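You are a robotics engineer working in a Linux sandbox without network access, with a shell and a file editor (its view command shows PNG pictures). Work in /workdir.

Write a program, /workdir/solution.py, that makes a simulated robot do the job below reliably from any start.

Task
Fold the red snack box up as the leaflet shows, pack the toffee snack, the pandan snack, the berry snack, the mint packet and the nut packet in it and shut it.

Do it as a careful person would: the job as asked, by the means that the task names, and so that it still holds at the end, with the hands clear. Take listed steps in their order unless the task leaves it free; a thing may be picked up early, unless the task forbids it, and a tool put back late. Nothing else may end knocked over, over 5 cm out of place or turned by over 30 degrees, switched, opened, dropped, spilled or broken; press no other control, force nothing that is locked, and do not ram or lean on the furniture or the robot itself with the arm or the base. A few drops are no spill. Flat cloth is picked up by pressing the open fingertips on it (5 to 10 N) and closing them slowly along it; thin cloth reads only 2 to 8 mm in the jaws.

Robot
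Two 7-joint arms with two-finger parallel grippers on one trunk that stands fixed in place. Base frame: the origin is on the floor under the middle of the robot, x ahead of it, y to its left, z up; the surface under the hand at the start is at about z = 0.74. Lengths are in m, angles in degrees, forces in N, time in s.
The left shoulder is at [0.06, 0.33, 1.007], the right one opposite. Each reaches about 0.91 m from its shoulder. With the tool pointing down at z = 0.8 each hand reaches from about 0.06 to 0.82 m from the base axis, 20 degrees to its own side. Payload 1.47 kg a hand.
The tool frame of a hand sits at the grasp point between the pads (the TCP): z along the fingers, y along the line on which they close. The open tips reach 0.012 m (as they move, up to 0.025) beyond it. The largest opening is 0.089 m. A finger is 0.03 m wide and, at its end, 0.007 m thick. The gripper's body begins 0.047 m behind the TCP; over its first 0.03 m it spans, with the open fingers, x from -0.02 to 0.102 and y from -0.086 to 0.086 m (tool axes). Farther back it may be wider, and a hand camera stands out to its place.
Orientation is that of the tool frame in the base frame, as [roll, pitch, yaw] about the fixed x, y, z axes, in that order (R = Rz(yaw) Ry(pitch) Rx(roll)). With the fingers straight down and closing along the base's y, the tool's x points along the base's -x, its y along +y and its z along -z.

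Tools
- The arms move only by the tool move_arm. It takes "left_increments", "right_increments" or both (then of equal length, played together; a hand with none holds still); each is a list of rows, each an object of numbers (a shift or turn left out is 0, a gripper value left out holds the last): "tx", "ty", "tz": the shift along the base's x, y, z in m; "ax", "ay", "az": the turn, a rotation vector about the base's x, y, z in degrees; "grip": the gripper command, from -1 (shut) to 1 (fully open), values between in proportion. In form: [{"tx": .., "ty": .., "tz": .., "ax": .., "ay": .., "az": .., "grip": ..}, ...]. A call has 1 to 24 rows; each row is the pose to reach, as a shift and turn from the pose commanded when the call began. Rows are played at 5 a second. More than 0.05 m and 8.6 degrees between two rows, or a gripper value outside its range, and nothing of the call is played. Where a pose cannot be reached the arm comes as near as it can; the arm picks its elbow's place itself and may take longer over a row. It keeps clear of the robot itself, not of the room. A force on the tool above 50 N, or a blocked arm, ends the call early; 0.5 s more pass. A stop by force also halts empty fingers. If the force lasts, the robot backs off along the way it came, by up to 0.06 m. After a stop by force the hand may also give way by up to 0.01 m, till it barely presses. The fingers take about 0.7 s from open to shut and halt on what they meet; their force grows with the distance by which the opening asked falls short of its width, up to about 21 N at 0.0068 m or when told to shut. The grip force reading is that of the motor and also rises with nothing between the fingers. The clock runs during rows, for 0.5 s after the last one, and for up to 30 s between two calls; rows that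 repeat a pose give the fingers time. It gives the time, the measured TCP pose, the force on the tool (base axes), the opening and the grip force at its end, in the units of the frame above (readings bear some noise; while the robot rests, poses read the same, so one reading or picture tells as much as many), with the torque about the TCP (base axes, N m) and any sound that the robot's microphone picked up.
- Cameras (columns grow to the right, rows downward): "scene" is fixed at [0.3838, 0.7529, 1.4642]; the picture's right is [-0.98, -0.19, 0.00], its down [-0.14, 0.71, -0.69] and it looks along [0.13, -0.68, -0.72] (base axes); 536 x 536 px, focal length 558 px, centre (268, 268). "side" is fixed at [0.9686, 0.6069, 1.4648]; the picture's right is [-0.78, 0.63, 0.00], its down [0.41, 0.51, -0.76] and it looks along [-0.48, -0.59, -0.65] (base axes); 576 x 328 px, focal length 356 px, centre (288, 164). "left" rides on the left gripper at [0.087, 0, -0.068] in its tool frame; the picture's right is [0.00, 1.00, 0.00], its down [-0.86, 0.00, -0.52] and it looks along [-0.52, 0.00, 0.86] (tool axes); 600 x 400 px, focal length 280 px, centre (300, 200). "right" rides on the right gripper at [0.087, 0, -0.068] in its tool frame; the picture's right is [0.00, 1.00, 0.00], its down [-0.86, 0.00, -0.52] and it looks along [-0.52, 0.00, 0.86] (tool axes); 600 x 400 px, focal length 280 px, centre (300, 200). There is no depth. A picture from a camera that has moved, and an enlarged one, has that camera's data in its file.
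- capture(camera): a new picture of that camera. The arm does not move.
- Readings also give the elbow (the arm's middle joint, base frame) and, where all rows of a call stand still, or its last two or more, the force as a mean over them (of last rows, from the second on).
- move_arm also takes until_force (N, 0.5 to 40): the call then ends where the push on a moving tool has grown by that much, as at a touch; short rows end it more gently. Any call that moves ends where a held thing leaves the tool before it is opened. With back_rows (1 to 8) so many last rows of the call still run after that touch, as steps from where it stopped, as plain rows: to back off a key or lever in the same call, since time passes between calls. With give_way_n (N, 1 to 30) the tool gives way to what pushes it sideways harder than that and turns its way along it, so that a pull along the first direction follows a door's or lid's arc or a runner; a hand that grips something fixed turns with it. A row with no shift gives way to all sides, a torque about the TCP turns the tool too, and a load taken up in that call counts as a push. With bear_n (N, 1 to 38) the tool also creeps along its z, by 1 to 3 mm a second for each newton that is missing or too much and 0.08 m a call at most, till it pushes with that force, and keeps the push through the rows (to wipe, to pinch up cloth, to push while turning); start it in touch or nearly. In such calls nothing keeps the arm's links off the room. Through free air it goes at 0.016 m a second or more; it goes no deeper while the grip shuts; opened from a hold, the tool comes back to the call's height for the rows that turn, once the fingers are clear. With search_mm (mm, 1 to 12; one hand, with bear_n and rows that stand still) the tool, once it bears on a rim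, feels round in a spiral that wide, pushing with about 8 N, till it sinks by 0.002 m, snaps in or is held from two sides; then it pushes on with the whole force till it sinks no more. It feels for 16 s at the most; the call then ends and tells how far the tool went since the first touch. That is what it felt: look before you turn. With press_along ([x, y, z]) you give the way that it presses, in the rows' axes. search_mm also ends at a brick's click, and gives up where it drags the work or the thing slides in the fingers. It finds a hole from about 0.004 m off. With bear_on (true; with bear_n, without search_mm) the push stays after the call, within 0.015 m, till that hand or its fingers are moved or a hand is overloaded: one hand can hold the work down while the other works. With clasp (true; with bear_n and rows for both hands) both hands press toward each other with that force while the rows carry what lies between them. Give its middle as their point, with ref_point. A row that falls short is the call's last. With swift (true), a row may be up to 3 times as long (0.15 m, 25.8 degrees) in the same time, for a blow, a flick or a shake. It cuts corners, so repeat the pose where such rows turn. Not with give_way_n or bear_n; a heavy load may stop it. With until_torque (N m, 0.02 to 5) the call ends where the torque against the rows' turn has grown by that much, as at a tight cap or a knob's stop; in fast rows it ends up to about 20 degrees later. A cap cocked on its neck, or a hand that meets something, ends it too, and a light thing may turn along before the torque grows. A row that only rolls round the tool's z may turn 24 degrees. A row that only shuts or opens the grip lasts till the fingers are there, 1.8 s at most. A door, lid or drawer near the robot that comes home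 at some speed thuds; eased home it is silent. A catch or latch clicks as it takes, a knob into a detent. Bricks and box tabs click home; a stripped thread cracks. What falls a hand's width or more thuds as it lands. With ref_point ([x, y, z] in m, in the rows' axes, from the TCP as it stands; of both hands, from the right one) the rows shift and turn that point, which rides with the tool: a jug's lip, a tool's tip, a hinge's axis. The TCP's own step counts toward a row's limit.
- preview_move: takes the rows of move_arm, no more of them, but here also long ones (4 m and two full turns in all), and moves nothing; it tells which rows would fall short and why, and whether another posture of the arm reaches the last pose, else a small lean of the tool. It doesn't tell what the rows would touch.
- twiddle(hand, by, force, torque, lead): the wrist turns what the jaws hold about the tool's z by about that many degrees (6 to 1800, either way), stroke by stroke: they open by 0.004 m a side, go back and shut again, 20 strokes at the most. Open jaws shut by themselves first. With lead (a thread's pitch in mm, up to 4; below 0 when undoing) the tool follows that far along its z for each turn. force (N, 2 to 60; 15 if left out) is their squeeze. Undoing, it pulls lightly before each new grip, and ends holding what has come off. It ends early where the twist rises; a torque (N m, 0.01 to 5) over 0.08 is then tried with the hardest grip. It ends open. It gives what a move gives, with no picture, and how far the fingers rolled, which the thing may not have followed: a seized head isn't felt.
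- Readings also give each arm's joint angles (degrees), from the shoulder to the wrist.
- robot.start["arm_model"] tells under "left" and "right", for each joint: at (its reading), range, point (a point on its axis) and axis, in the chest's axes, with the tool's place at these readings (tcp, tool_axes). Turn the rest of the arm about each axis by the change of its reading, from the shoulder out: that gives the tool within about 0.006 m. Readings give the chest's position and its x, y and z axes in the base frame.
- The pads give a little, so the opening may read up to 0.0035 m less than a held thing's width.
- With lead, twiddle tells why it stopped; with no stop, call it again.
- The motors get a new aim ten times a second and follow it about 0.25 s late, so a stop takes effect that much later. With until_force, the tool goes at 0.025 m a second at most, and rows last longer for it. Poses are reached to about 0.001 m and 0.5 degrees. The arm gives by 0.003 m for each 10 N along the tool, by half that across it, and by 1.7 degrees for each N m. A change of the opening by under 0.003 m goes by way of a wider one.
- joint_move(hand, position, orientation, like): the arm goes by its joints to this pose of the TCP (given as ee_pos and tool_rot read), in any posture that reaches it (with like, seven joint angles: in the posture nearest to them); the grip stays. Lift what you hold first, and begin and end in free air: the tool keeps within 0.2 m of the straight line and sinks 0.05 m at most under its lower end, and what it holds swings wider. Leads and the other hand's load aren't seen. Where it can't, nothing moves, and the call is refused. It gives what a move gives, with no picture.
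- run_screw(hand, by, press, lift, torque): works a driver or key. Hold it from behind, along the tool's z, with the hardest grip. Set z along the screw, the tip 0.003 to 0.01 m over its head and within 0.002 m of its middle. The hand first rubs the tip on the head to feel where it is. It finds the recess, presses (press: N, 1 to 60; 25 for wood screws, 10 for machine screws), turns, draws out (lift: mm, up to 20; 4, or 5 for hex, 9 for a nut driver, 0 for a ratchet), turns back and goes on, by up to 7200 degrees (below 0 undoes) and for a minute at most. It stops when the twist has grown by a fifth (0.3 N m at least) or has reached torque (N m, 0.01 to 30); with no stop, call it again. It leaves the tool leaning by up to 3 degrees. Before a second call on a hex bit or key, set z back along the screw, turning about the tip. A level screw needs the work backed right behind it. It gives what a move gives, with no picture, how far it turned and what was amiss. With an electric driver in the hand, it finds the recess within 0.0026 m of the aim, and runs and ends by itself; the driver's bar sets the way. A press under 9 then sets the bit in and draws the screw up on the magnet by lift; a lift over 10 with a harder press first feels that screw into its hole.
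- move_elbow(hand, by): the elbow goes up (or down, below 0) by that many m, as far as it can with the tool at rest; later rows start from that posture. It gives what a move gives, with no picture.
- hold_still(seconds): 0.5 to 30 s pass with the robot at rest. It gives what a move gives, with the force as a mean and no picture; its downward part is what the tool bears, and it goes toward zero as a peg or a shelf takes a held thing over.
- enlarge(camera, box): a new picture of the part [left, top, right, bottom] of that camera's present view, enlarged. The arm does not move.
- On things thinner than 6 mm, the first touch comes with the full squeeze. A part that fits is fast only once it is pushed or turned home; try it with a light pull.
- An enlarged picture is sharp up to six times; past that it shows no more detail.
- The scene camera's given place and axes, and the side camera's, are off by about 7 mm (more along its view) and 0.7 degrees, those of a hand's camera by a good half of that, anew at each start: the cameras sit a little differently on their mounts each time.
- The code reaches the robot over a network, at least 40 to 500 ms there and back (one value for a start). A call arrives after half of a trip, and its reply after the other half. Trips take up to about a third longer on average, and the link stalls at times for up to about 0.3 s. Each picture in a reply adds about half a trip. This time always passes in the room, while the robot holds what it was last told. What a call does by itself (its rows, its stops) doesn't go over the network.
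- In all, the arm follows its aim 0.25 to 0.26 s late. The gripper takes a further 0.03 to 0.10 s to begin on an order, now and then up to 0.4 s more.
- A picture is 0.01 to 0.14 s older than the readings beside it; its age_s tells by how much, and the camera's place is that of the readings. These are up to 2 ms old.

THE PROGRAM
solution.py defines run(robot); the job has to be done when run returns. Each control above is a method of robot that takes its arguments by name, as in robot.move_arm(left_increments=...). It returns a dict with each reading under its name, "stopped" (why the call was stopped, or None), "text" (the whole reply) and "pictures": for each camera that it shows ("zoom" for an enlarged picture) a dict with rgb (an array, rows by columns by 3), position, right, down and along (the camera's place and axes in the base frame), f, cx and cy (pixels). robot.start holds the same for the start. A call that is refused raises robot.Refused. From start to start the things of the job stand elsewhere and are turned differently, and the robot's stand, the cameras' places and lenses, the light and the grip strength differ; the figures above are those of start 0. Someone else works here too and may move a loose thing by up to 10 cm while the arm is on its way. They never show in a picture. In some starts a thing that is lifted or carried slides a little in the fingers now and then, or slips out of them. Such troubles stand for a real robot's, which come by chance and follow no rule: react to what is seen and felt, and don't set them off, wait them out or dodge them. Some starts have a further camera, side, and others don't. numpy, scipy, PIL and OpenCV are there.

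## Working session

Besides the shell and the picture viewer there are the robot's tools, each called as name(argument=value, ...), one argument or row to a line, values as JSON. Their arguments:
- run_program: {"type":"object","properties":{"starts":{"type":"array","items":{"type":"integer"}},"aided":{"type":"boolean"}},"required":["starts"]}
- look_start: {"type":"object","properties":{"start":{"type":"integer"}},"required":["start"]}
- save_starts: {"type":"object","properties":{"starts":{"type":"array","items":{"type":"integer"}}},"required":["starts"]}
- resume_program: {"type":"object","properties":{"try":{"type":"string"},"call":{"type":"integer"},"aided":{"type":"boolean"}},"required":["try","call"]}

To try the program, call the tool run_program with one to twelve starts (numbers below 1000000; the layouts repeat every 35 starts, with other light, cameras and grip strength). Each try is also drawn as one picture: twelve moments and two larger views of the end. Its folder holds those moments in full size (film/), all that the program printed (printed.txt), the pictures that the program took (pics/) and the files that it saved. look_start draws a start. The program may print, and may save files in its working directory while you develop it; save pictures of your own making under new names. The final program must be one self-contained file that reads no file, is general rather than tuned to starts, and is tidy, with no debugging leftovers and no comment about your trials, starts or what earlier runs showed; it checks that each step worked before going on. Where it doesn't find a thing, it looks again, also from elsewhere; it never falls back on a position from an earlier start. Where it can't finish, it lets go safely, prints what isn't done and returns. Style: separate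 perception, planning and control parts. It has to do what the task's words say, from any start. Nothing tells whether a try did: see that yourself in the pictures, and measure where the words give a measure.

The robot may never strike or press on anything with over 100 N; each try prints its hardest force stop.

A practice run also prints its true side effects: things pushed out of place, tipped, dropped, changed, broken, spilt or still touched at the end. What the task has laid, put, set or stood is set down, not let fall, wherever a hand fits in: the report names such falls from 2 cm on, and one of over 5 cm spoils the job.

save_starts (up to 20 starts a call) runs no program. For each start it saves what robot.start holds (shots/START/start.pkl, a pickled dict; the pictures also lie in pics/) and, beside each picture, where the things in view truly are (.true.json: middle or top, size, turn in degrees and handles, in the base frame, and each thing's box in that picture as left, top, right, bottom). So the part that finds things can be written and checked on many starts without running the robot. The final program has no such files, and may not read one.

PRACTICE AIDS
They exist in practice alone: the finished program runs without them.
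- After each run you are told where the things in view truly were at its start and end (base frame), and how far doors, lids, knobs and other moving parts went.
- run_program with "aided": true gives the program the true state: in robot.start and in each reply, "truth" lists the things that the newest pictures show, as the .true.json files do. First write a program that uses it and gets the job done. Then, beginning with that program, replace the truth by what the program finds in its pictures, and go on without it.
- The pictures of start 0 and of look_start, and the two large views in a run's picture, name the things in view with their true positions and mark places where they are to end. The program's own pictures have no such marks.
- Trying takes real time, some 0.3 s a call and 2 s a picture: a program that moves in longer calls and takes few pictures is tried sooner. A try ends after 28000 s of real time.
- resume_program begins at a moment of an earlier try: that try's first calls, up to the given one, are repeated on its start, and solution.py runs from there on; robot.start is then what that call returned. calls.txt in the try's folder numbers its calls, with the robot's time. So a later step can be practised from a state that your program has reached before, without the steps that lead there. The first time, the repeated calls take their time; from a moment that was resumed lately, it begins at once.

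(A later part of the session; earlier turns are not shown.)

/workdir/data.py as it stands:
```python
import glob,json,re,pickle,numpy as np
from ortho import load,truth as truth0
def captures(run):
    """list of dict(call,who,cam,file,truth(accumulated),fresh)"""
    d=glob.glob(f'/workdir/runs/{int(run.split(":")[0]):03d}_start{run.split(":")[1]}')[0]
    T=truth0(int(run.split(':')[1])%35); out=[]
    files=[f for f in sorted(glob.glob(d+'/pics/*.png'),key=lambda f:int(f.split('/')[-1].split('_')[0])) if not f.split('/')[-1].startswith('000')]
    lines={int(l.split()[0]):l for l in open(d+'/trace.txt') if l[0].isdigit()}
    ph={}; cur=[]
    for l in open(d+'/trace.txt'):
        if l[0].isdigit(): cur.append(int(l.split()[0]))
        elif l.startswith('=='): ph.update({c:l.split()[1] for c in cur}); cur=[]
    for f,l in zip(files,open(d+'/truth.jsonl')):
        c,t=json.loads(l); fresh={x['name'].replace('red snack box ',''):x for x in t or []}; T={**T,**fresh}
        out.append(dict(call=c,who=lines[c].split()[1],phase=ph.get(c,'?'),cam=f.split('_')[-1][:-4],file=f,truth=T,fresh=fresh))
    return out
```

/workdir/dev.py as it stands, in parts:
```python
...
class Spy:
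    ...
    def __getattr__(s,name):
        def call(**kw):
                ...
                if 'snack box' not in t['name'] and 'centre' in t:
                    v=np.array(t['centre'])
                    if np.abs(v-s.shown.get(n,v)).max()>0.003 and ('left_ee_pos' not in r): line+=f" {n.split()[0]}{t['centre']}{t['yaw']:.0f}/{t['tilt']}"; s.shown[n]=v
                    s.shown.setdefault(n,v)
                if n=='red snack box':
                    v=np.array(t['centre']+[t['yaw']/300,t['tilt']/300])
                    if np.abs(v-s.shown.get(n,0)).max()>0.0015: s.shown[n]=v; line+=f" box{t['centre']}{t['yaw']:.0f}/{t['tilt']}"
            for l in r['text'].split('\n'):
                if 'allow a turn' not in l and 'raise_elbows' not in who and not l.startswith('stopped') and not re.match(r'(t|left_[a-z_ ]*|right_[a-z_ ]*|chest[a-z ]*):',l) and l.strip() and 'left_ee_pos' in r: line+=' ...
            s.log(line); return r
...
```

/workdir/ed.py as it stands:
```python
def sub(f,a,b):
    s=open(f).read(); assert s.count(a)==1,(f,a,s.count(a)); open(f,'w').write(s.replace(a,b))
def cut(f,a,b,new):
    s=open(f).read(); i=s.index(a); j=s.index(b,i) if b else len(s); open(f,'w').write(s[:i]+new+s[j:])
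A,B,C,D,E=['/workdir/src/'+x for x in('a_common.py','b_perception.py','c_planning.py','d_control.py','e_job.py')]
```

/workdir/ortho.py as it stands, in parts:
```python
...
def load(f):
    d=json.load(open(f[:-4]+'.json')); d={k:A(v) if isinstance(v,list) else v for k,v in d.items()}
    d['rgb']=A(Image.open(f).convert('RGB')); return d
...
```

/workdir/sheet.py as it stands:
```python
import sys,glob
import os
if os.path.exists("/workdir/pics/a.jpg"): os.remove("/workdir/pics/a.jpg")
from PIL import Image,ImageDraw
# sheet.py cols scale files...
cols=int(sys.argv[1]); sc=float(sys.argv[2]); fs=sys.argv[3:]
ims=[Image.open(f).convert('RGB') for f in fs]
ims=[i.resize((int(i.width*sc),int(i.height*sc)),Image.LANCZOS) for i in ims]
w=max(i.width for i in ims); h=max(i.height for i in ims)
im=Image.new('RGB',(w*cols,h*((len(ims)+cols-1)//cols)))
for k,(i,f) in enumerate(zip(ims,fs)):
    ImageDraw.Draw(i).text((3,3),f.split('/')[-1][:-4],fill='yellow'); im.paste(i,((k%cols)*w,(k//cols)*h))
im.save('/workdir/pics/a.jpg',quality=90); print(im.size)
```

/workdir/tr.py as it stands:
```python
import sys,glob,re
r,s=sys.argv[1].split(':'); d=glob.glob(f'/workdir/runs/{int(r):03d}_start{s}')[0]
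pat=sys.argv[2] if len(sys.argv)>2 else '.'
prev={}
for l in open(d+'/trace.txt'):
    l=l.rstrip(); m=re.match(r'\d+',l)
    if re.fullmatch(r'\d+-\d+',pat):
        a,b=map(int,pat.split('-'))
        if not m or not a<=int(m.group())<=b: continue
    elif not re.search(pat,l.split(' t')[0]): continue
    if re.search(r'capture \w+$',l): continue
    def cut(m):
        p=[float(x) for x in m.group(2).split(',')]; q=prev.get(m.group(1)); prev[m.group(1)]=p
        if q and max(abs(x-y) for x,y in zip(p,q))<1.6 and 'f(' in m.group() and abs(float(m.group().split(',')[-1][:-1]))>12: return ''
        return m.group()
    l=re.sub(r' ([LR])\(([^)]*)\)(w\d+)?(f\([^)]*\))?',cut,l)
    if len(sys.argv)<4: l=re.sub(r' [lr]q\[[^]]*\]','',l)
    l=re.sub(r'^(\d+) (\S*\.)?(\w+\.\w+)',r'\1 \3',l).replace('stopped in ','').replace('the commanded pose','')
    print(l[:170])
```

View /workdir/runs/060_start10/film.png

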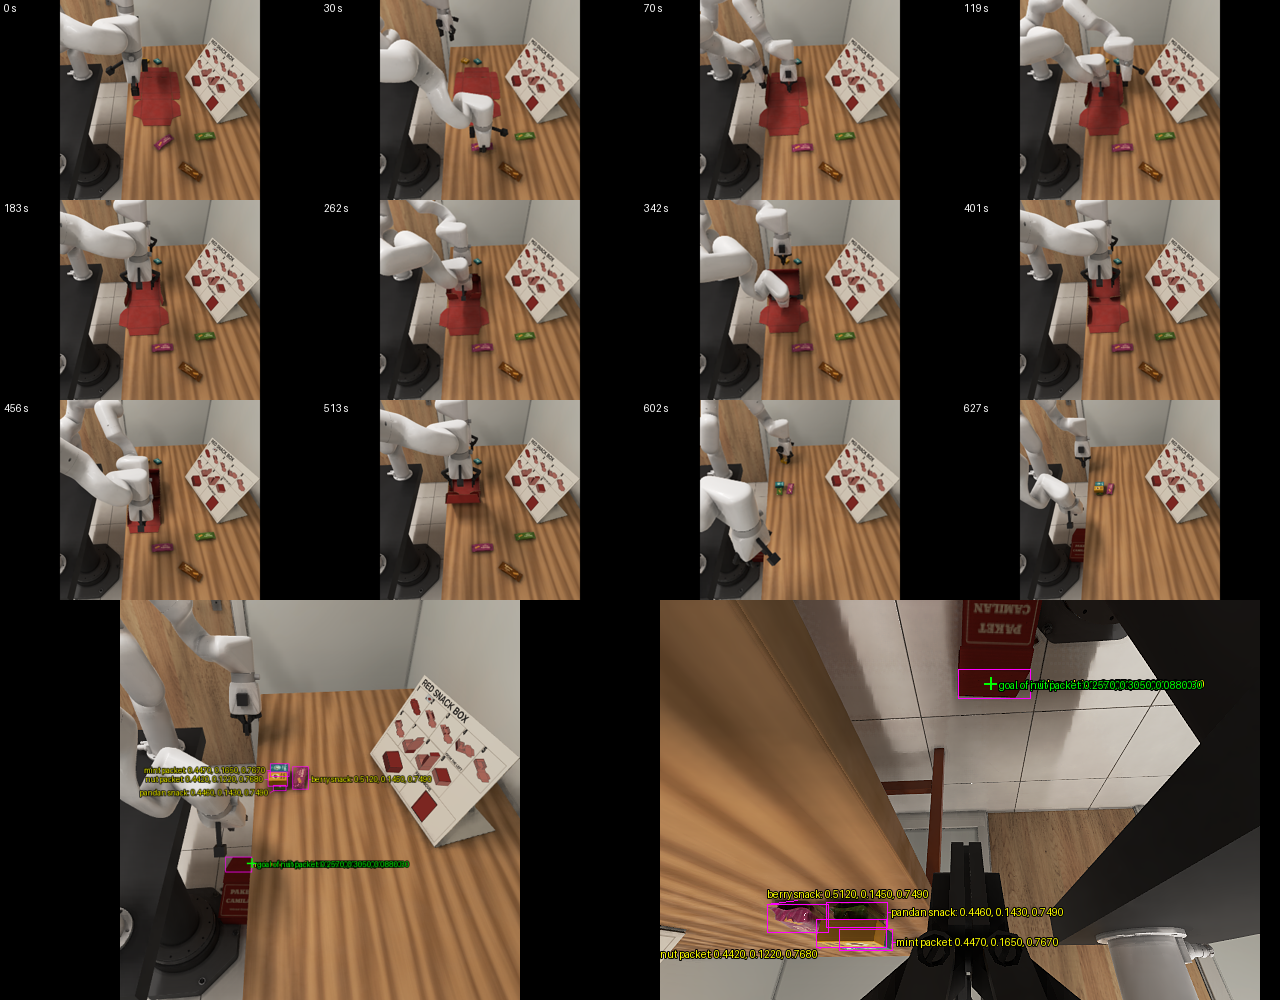

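```bash
cd /workdir && sed -i "s/if 'allow a turn' not in l and/if 'stops so far' not in l and 'allow a turn' not in l and/" dev.py; for s in 7 30 10; do python tr.py 60:$s 'front_over' q | head -16 | sed 's/ | stops.*//' | cut -c1-200; echo; done; grep -h "^174 " runs/060_start7/trace.txt; grep -h "^174" runs/060_start7/calls.txt | cut -c1-600; python tr.py 60:5 39-44 | sed 's/ | stops.*//'; python tr.py 60:13 1-12 q| cut -c1-250
```

```text
163 front_over t312 L(2,22,7.5)f(-4.0,2.4,23.3) R(0,-95,101.5) F=86 lfe=89
164 front_over t314 R(1,-53,102.4)f(0.2,-1.9,2.0) I=13 T=19 F=93 lfe=106
165 front_over t315 R(0,-52,103.5)f(0.8,-1.1,3.3) lfe=101
166 front_over t316 R(1,-50,100.2)f(-0.2,1.9,6.8) T=27 F=90 lfe=92
167 front_over t318 R(1,-41,86.7)f(0.2,1.3,5.4) I=22 T=42 F=87 lfe=90
168 front_over t320 R(1,-31,73.1)f(0.3,0.8,4.3) I=38 T=38 F=90 lfe=95
169 front_over t321 R(1,-27,61.6)f(0.2,-2.1,6.7) I=59 T=33 rfe=96
170 front_over t322 R(2,-25,52.2)f(-1.7,-2.3,12.4) I=82 T=24 rfe=93 lfe=93
171 front_over t324 R(3,-27,44.3)f(-5.2,0.9,23.7) I=94 rs=82
172 front_over t325 R(3,-32,38.1)f(-6.4,7.8,28.6) I=102 T=26 F=89 rfe=89 lfe=89
173 front_over t326 L(2,20,7.8)f(-3.1,-0.1,22.5) R(3,-38,32.5)f(-0.7,18.3,20.0) box[0.481, -0.018, 0.741]1/0 I=107 T=31 rs=84
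174 front_over t328 R(2,-42,31.4)f(-0.5,-1.1,2.5) STOP row 3 (left hand): the force on the tool passed its limit at 50 N (th box[0.48, -0.025, 0.741]0/0 I=104 T=33 | stop
175 front_over._recover t329 L(2,18,8.0)f(3.6,-5.4,12.5) R(2,-43,30.8)f(-0.8,2.6,2.0)
176 front_over t331 R(0,-52,29.4)f(0.2,10.7,1.7) box[0.479, -0.027, 0.741]0/0 I=113 T=35 ls=86
177 front_over t334 R(-0,-59,27.2)f(-1.9,2.5,1.6) I=115
178 front_over.<genexpr>.press_home t336 R(-0,-66,21.5)f(-3.0,10.2,5.2) I=123 T=42

172 front_over t299 L(-0,24,7.6)f(-5.7,2.3,34.1) R(2,-97,100.3)f(-0.8,-1.9,-0.8) T=6 F=85 rfe=88
173 front_over t302 R(2,-54,101.5)f(-0.1,-2.3,1.8) I=13 T=20 F=93 rfe=105
174 front_over t303 R(1,-53,102.5)f(-0.4,-0.2,4.4) T=22 rfe=98
175 front_over t304 R(1,-52,98.9)f(-0.4,0.6,6.1) T=32 F=87 rfe=90
176 front_over t305 R(1,-42,86.1)f(0.9,0.2,3.9) I=26 T=40
177 front_over t306 R(1,-31,72.4)f(0.2,1.1,3.1) I=40 T=36 F=92 rfe=97
178 front_over t308 R(2,-27,60.8)f(-1.4,-3.7,7.5) I=63 T=30 rfe=95 lfe=95
179 front_over t309 R(4,-25,52.7)f(-1.7,-2.1,13.2) I=83 T=23 rfe=93 lfe=93
180 front_over t310 R(4,-27,45.7)f(-4.3,2.4,23.0) I=94 ls=81
181 front_over t311 R(4,-32,39.8)f(-5.4,9.4,27.0) box[0.474, -0.002, 0.741]2/0 I=102 F=89 rfe=89 lfe=89
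182 front_over t312 R(4,-35,34.6)f(-2.5,21.0,21.6) I=106 T=28 ls=84
183 front_over t314 L(1,23,8.3)f(-1.5,1.4,3.5) R(4,-38,34.5)f(0.2,0.9,2.6) STOP row 3 (left hand): the force on the tool passed its limit at 50 N (th box[0.474, -0.009, 0
184 front_over._recover t315 R(4,-39,34.1)f(0.2,2.2,1.4)
185 front_over t317 L(1,20,7.5)f(-3.0,0.8,36.0) R(1,-52,31.9)f(2.2,12.7,4.2) box[0.474, -0.012, 0.741]1/0 I=112 T=33 ls=85
186 front_over t320 R(-2,-59,27.1)f(-0.6,4.0,0.9) T=38
187 front_over.<genexpr>.press_home t322 R(-1,-65,22.3)f(-4.3,10.2,7.8) I=122 T=43 ls=87

156 front_over t258 L(-1,-94,100.0) R(2,21,7.6)f(-3.3,3.3,28.7) F=82 rfe=87
157 front_over t260 L(-0,-51,100.6)f(-0.3,-1.2,2.3) I=11 T=24 F=93 rfe=104
158 front_over t261 L(-0,-51,101.7)f(0.9,-0.4,3.7) rfe=95
159 front_over t262 L(-0,-51,99.2)f(0.7,0.1,5.3) I=14 T=31 F=88 rfe=91
160 front_over t263 L(-0,-40,84.7)f(-0.1,0.4,4.3) I=33 T=34
161 front_over t265 L(-0,-32,70.9)f(0.2,-1.5,3.5) I=50 T=28 F=91 rfe=95
162 front_over t266 L(1,-27,61.9)f(-1.6,-4.3,9.0) I=68 T=24 lfe=94
163 front_over t267 L(2,-26,54.6)f(-4.1,-5.1,20.4) I=86 T=17 lfe=92 rfe=92
164 front_over t268 L(3,-27,47.5)f(-8.5,3.4,32.2) box[0.476, 0.135, 0.741]178/0 I=96 ls=81
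165 front_over t269 L(3,-31,41.9)f(-14.3,11.1,40.4) I=102 T=20 F=89 lfe=89 rfe=89
166 front_over t270 L(3,-35,37.0)f(-8.2,20.9,32.7) I=106 T=25 ls=83
167 front_over t272 L(4,-37,35.6)f(-0.8,-1.5,3.1) R(3,19,8.4)f(-0.9,2.5,3.0) STOP row 3 (right hand): the force on the tool passed its limit at 50 N (t box[0.477, 0.147, 
168 front_over._recover t273
169 front_over t275 L(1,-52,33.0)f(1.2,12.1,3.6) box[0.477, 0.149, 0.741]178/0 I=112 T=28
170 front_over t278 L(-2,-58,27.6)f(-0.8,4.0,1.4) T=30 ls=86
171 front_over.<genexpr>.press_home t279 L(-1,-64,21.5)f(-4.2,14.4,6.5) I=118 T=36

174 front_over t328 R(2,-42,31.4)f(-0.5,-1.1,2.5) STOP stopped in row 3 (left hand): the force on the tool passed its limit at 50 N (th box[0.48, -0.025, 0.741]0/0 I=104 T=33 | stops so far: 1, the hardest at 50 N
174 327.7 s move_arm
40 travel.glide t54 L(1,217,21.4) R(13,-91,21.5)
41 travel.glide t55 L(1,217,5.6) R(12,-92,7.4)
42 slide_blank t59 L(-7,127,3.0)f(-1.6,-1.2,2.4) R(-55,-171,3.0) STOP row 20 (left hand): the force on the tool passed its limit at 50 N (t box[0.439, 0.061, 0.742]8/0 | 
43 slide_blank t60 L(-5,129,61.3) R(-56,-171,61.4)
1 survey.look capture scene box[0.636, 0.115, 0.741]-26/0
2 regroup.glide t6 L(-118,194,236.7)w89 R(-27,-183,249.7)w89 lq[52,33,-70,92,32,78,-70]
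3 regroup.glide t10 L(-0,226,217.6)w89 R(0,-82,216.5)w89 lq[24,61,-68,43,55,97,48]
4 regroup.glide t10 L(0,225,217.4)w89 R(-0,-82,216.1)w89 lq[24,61,-68,44,55,97,48]
8 regroup.glide t12 L(-1,225,256.9)w89 R(0,-81,270.7)w89 lq[13,62,-64,24,55,105,55] | left hand out of reach, approached as far as the arm can: row 2 (row 2: the arm is s
9 regroup.glide t13 L(-20,222,256.7)w89 R(5,-103,271.5)w89 lq[36,55,-75,58,51,92,38]
10 regroup.glide t17 L(-175,186,269.6)w89 R(143,-458,271.4)w89 lq[108,37,-119,134,58,43,-45]
11 regroup.raise_elbows t18
12 raise_elbows.glide t19 L(-174,188,271.3)w89 lq[156,18,-161,138,18,26,-17]
```

```bash
cd /workdir && python - <<'E'
from ed import *
import pickle
d=pickle.load(open('shots/3/start.pkl','rb')); print(d['arm_model']['left']['range']); print(list(d['pictures']['left'].keys()))
import numpy as np
for s in range(0,35,3):
    d=pickle.load(open(f'shots/{s}/start.pkl','rb')); print(s,d['left_ee_pos'],d['right_ee_pos'],d['left_tool_rot'],list(d['pictures']),d['pictures']['scene']['rgb'].shape,round(d['pictures']['scene']['f']),d['pictures']['left']['rgb'].shape,d['pictures']['left']['f'])
E
python sheet.py 4 0.6 $(python -c "
import data
C=data.captures('60:7')
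print(' '.join(c['file'] for c in C if c['cam']!='scene' and ('inspect' in c['who'] or 'survey' in c['who'])))" | cut -d' ' -f1-4,7-26)
```

```text
[[-175.0, 175.0], [-116.0, 118.0], [-175.0, 175.0], [-3.0, 181.0], [-175.0, 175.0], [-95.0, 178.0], [-175.0, 175.0]]
['position', 'right', 'down', 'along', 'f', 'cx', 'cy', 'age_s', 'rgb']
0 [0.4308, 0.1689, 1.0215] [0.4792, -0.2018, 0.9845] [-180.0, 0.0, 180.0] ['scene', 'right', 'left', 'side'] (536, 536, 3) 558 (400, 600, 3) 279.9
3 [0.4389, 0.1482, 1.0384] [0.4248, -0.1834, 1.0033] [-180.0, 0.0, -180.0] ['scene', 'right', 'left', 'side'] (536, 536, 3) 736 (400, 600, 3) 279.9
6 [0.4499, 0.1084, 1.0355] [0.4334, -0.3119, 1.049] [-180.0, 0.0, -179.9] ['scene', 'right', 'left', 'side'] (536, 536, 3) 736 (400, 600, 3) 279.9
9 [0.425, 0.1836, 1.037] [0.4332, -0.1634, 1.0666] [180.0, 0.0, 180.0] ['scene', 'right', 'left', 'side'] (536, 536, 3) 594 (400, 600, 3) 279.9
12 [0.4464, 0.1217, 1.0533] [0.4572, -0.2797, 0.9939] [-180.0, 0.0, 180.0] ['scene', 'right', 'left', 'side'] (536, 536, 3) 458 (400, 600, 3) 279.9
15 [0.4508, 0.2366, 0.9916] [0.4157, -0.2035, 1.0753] [180.0, 0.0, -179.9] ['scene', 'right', 'left', 'side'] (536, 536, 3) 736 (400, 600, 3) 279.9
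18 [0.3717, 0.1232, 1.0716] [0.4045, -0.2248, 1.0627] [-180.0, 0.0, -180.0] ['scene', 'right', 'left', 'side'] (536, 536, 3) 550 (400, 600, 3) 279.9
21 [0.3771, 0.1056, 1.0738] [0.4016, -0.23, 1.0816] [180.0, 0.0, -180.0] ['scene', 'right', 'left', 'side'] (536, 536, 3) 669 (400, 600, 3) 279.9
24 [0.4438, 0.1312, 1.0027] [0.5509, -0.2966, 1.0213] [180.0, 0.0, -179.9] ['scene', 'right', 'left', 'side'] (536, 536, 3) 472 (400, 600, 3) 279.9
27 [0.4589, 0.0603, 0.9843] [0.4367, -0.3605, 1.0696] [-180.0, 0.0, 180.0] ['scene', 'right', 'left', 'side'] (536, 536, 3) 497 (400, 600, 3) 279.9
30 [0.449, 0.1969, 0.9859] [0.4402, -0.1422, 0.999] [180.0, 0.0, 180.0] ['scene', 'right', 'left', 'side'] (536, 536, 3) 566 (400, 600, 3) 279.9
33 [0.5585, 0.0905, 0.9724] [0.4264, -0.3209, 1.0147] [-180.0, 0.0, -179.9] ['scene', 'right', 'left', 'side'] (536, 536, 3) 493 (400, 600, 3) 279.9
(1440, 1440)
```

View /workdir/pics/a.jpg

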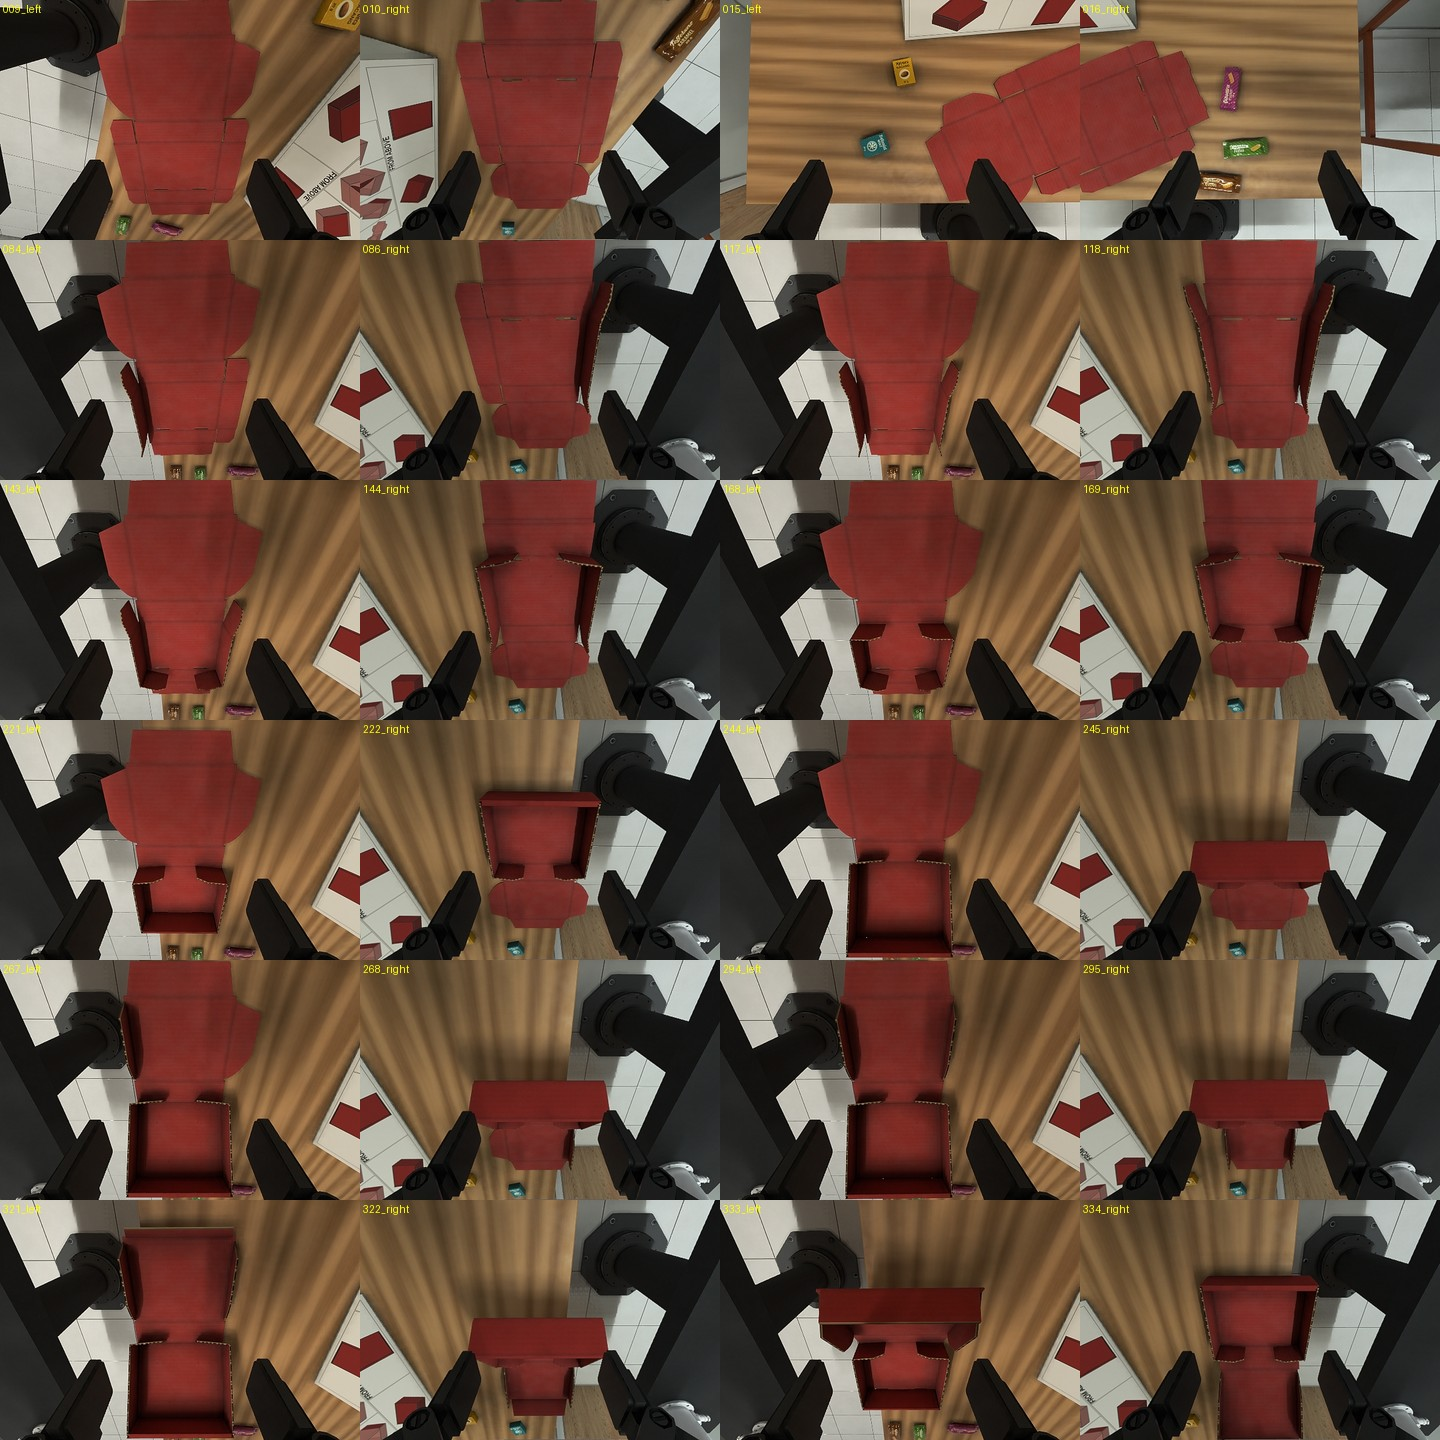

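```bash
cd /workdir && cat > t.py <<'E'
import data,cv2,numpy as np,glob,pickle,sys
from ortho import load
from PIL import Image
COL={"table": (0.0, 0.0), "grey": (-0.29, -0.39), "card": (0.64, -0.26), "frame": (0.45, 0.08),
    "toffee": (0.17, 0.32), "pandan": (-0.47, 0.37), "berry": (0.44, -0.62),"mint": (-0.62, -0.32), "nut": (0.03, 0.54)}
PAL=np.uint8([(150,120,80),(200,200,200),(255,0,0),(90,0,90),(255,140,0),(0,200,0),(255,0,255),(0,255,255),(255,255,0),(0,0,0)])
def lab(rgb):
    b=cv2.GaussianBlur(rgb.astype(np.float32),(0,0),0.8); f=np.log(b+6); c=f[...,:2]-f[...,1:]
    w=(c[...,0]>.05)&(c[...,0]<.5)&(c[...,1]>.18)&(c[...,1]<.62); c=c-np.median(c[w],0)
    L=np.argmin([((c-np.float32(k))**2).sum(-1) for k in COL.values()],0); L[b.max(-1)<float(sys.argv[1])]=9
    return PAL[L]
fs=['runs/060_start7/pics/'+x+'.png' for x in('015_left','016_right','168_left','333_left')]+['runs/057_start3/pics/'+x+'.png' for x in('303_right','307_left','008_right')]+['shots/7/pics/000_scene.png','shots/14/pics/000_scene.png']
im=np.zeros((3*400,3*600,3),np.uint8)
for i,f in enumerate(fs):
    a=lab(load(f)['rgb'])[-400:,:600]; im[i//3*400:i//3*400+400,i%3*600:i%3*600+a.shape[1]]=a
Image.fromarray(im).save('pics/a.jpg',quality=90)
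E
python t.py 32
```

```text
(no output)
```

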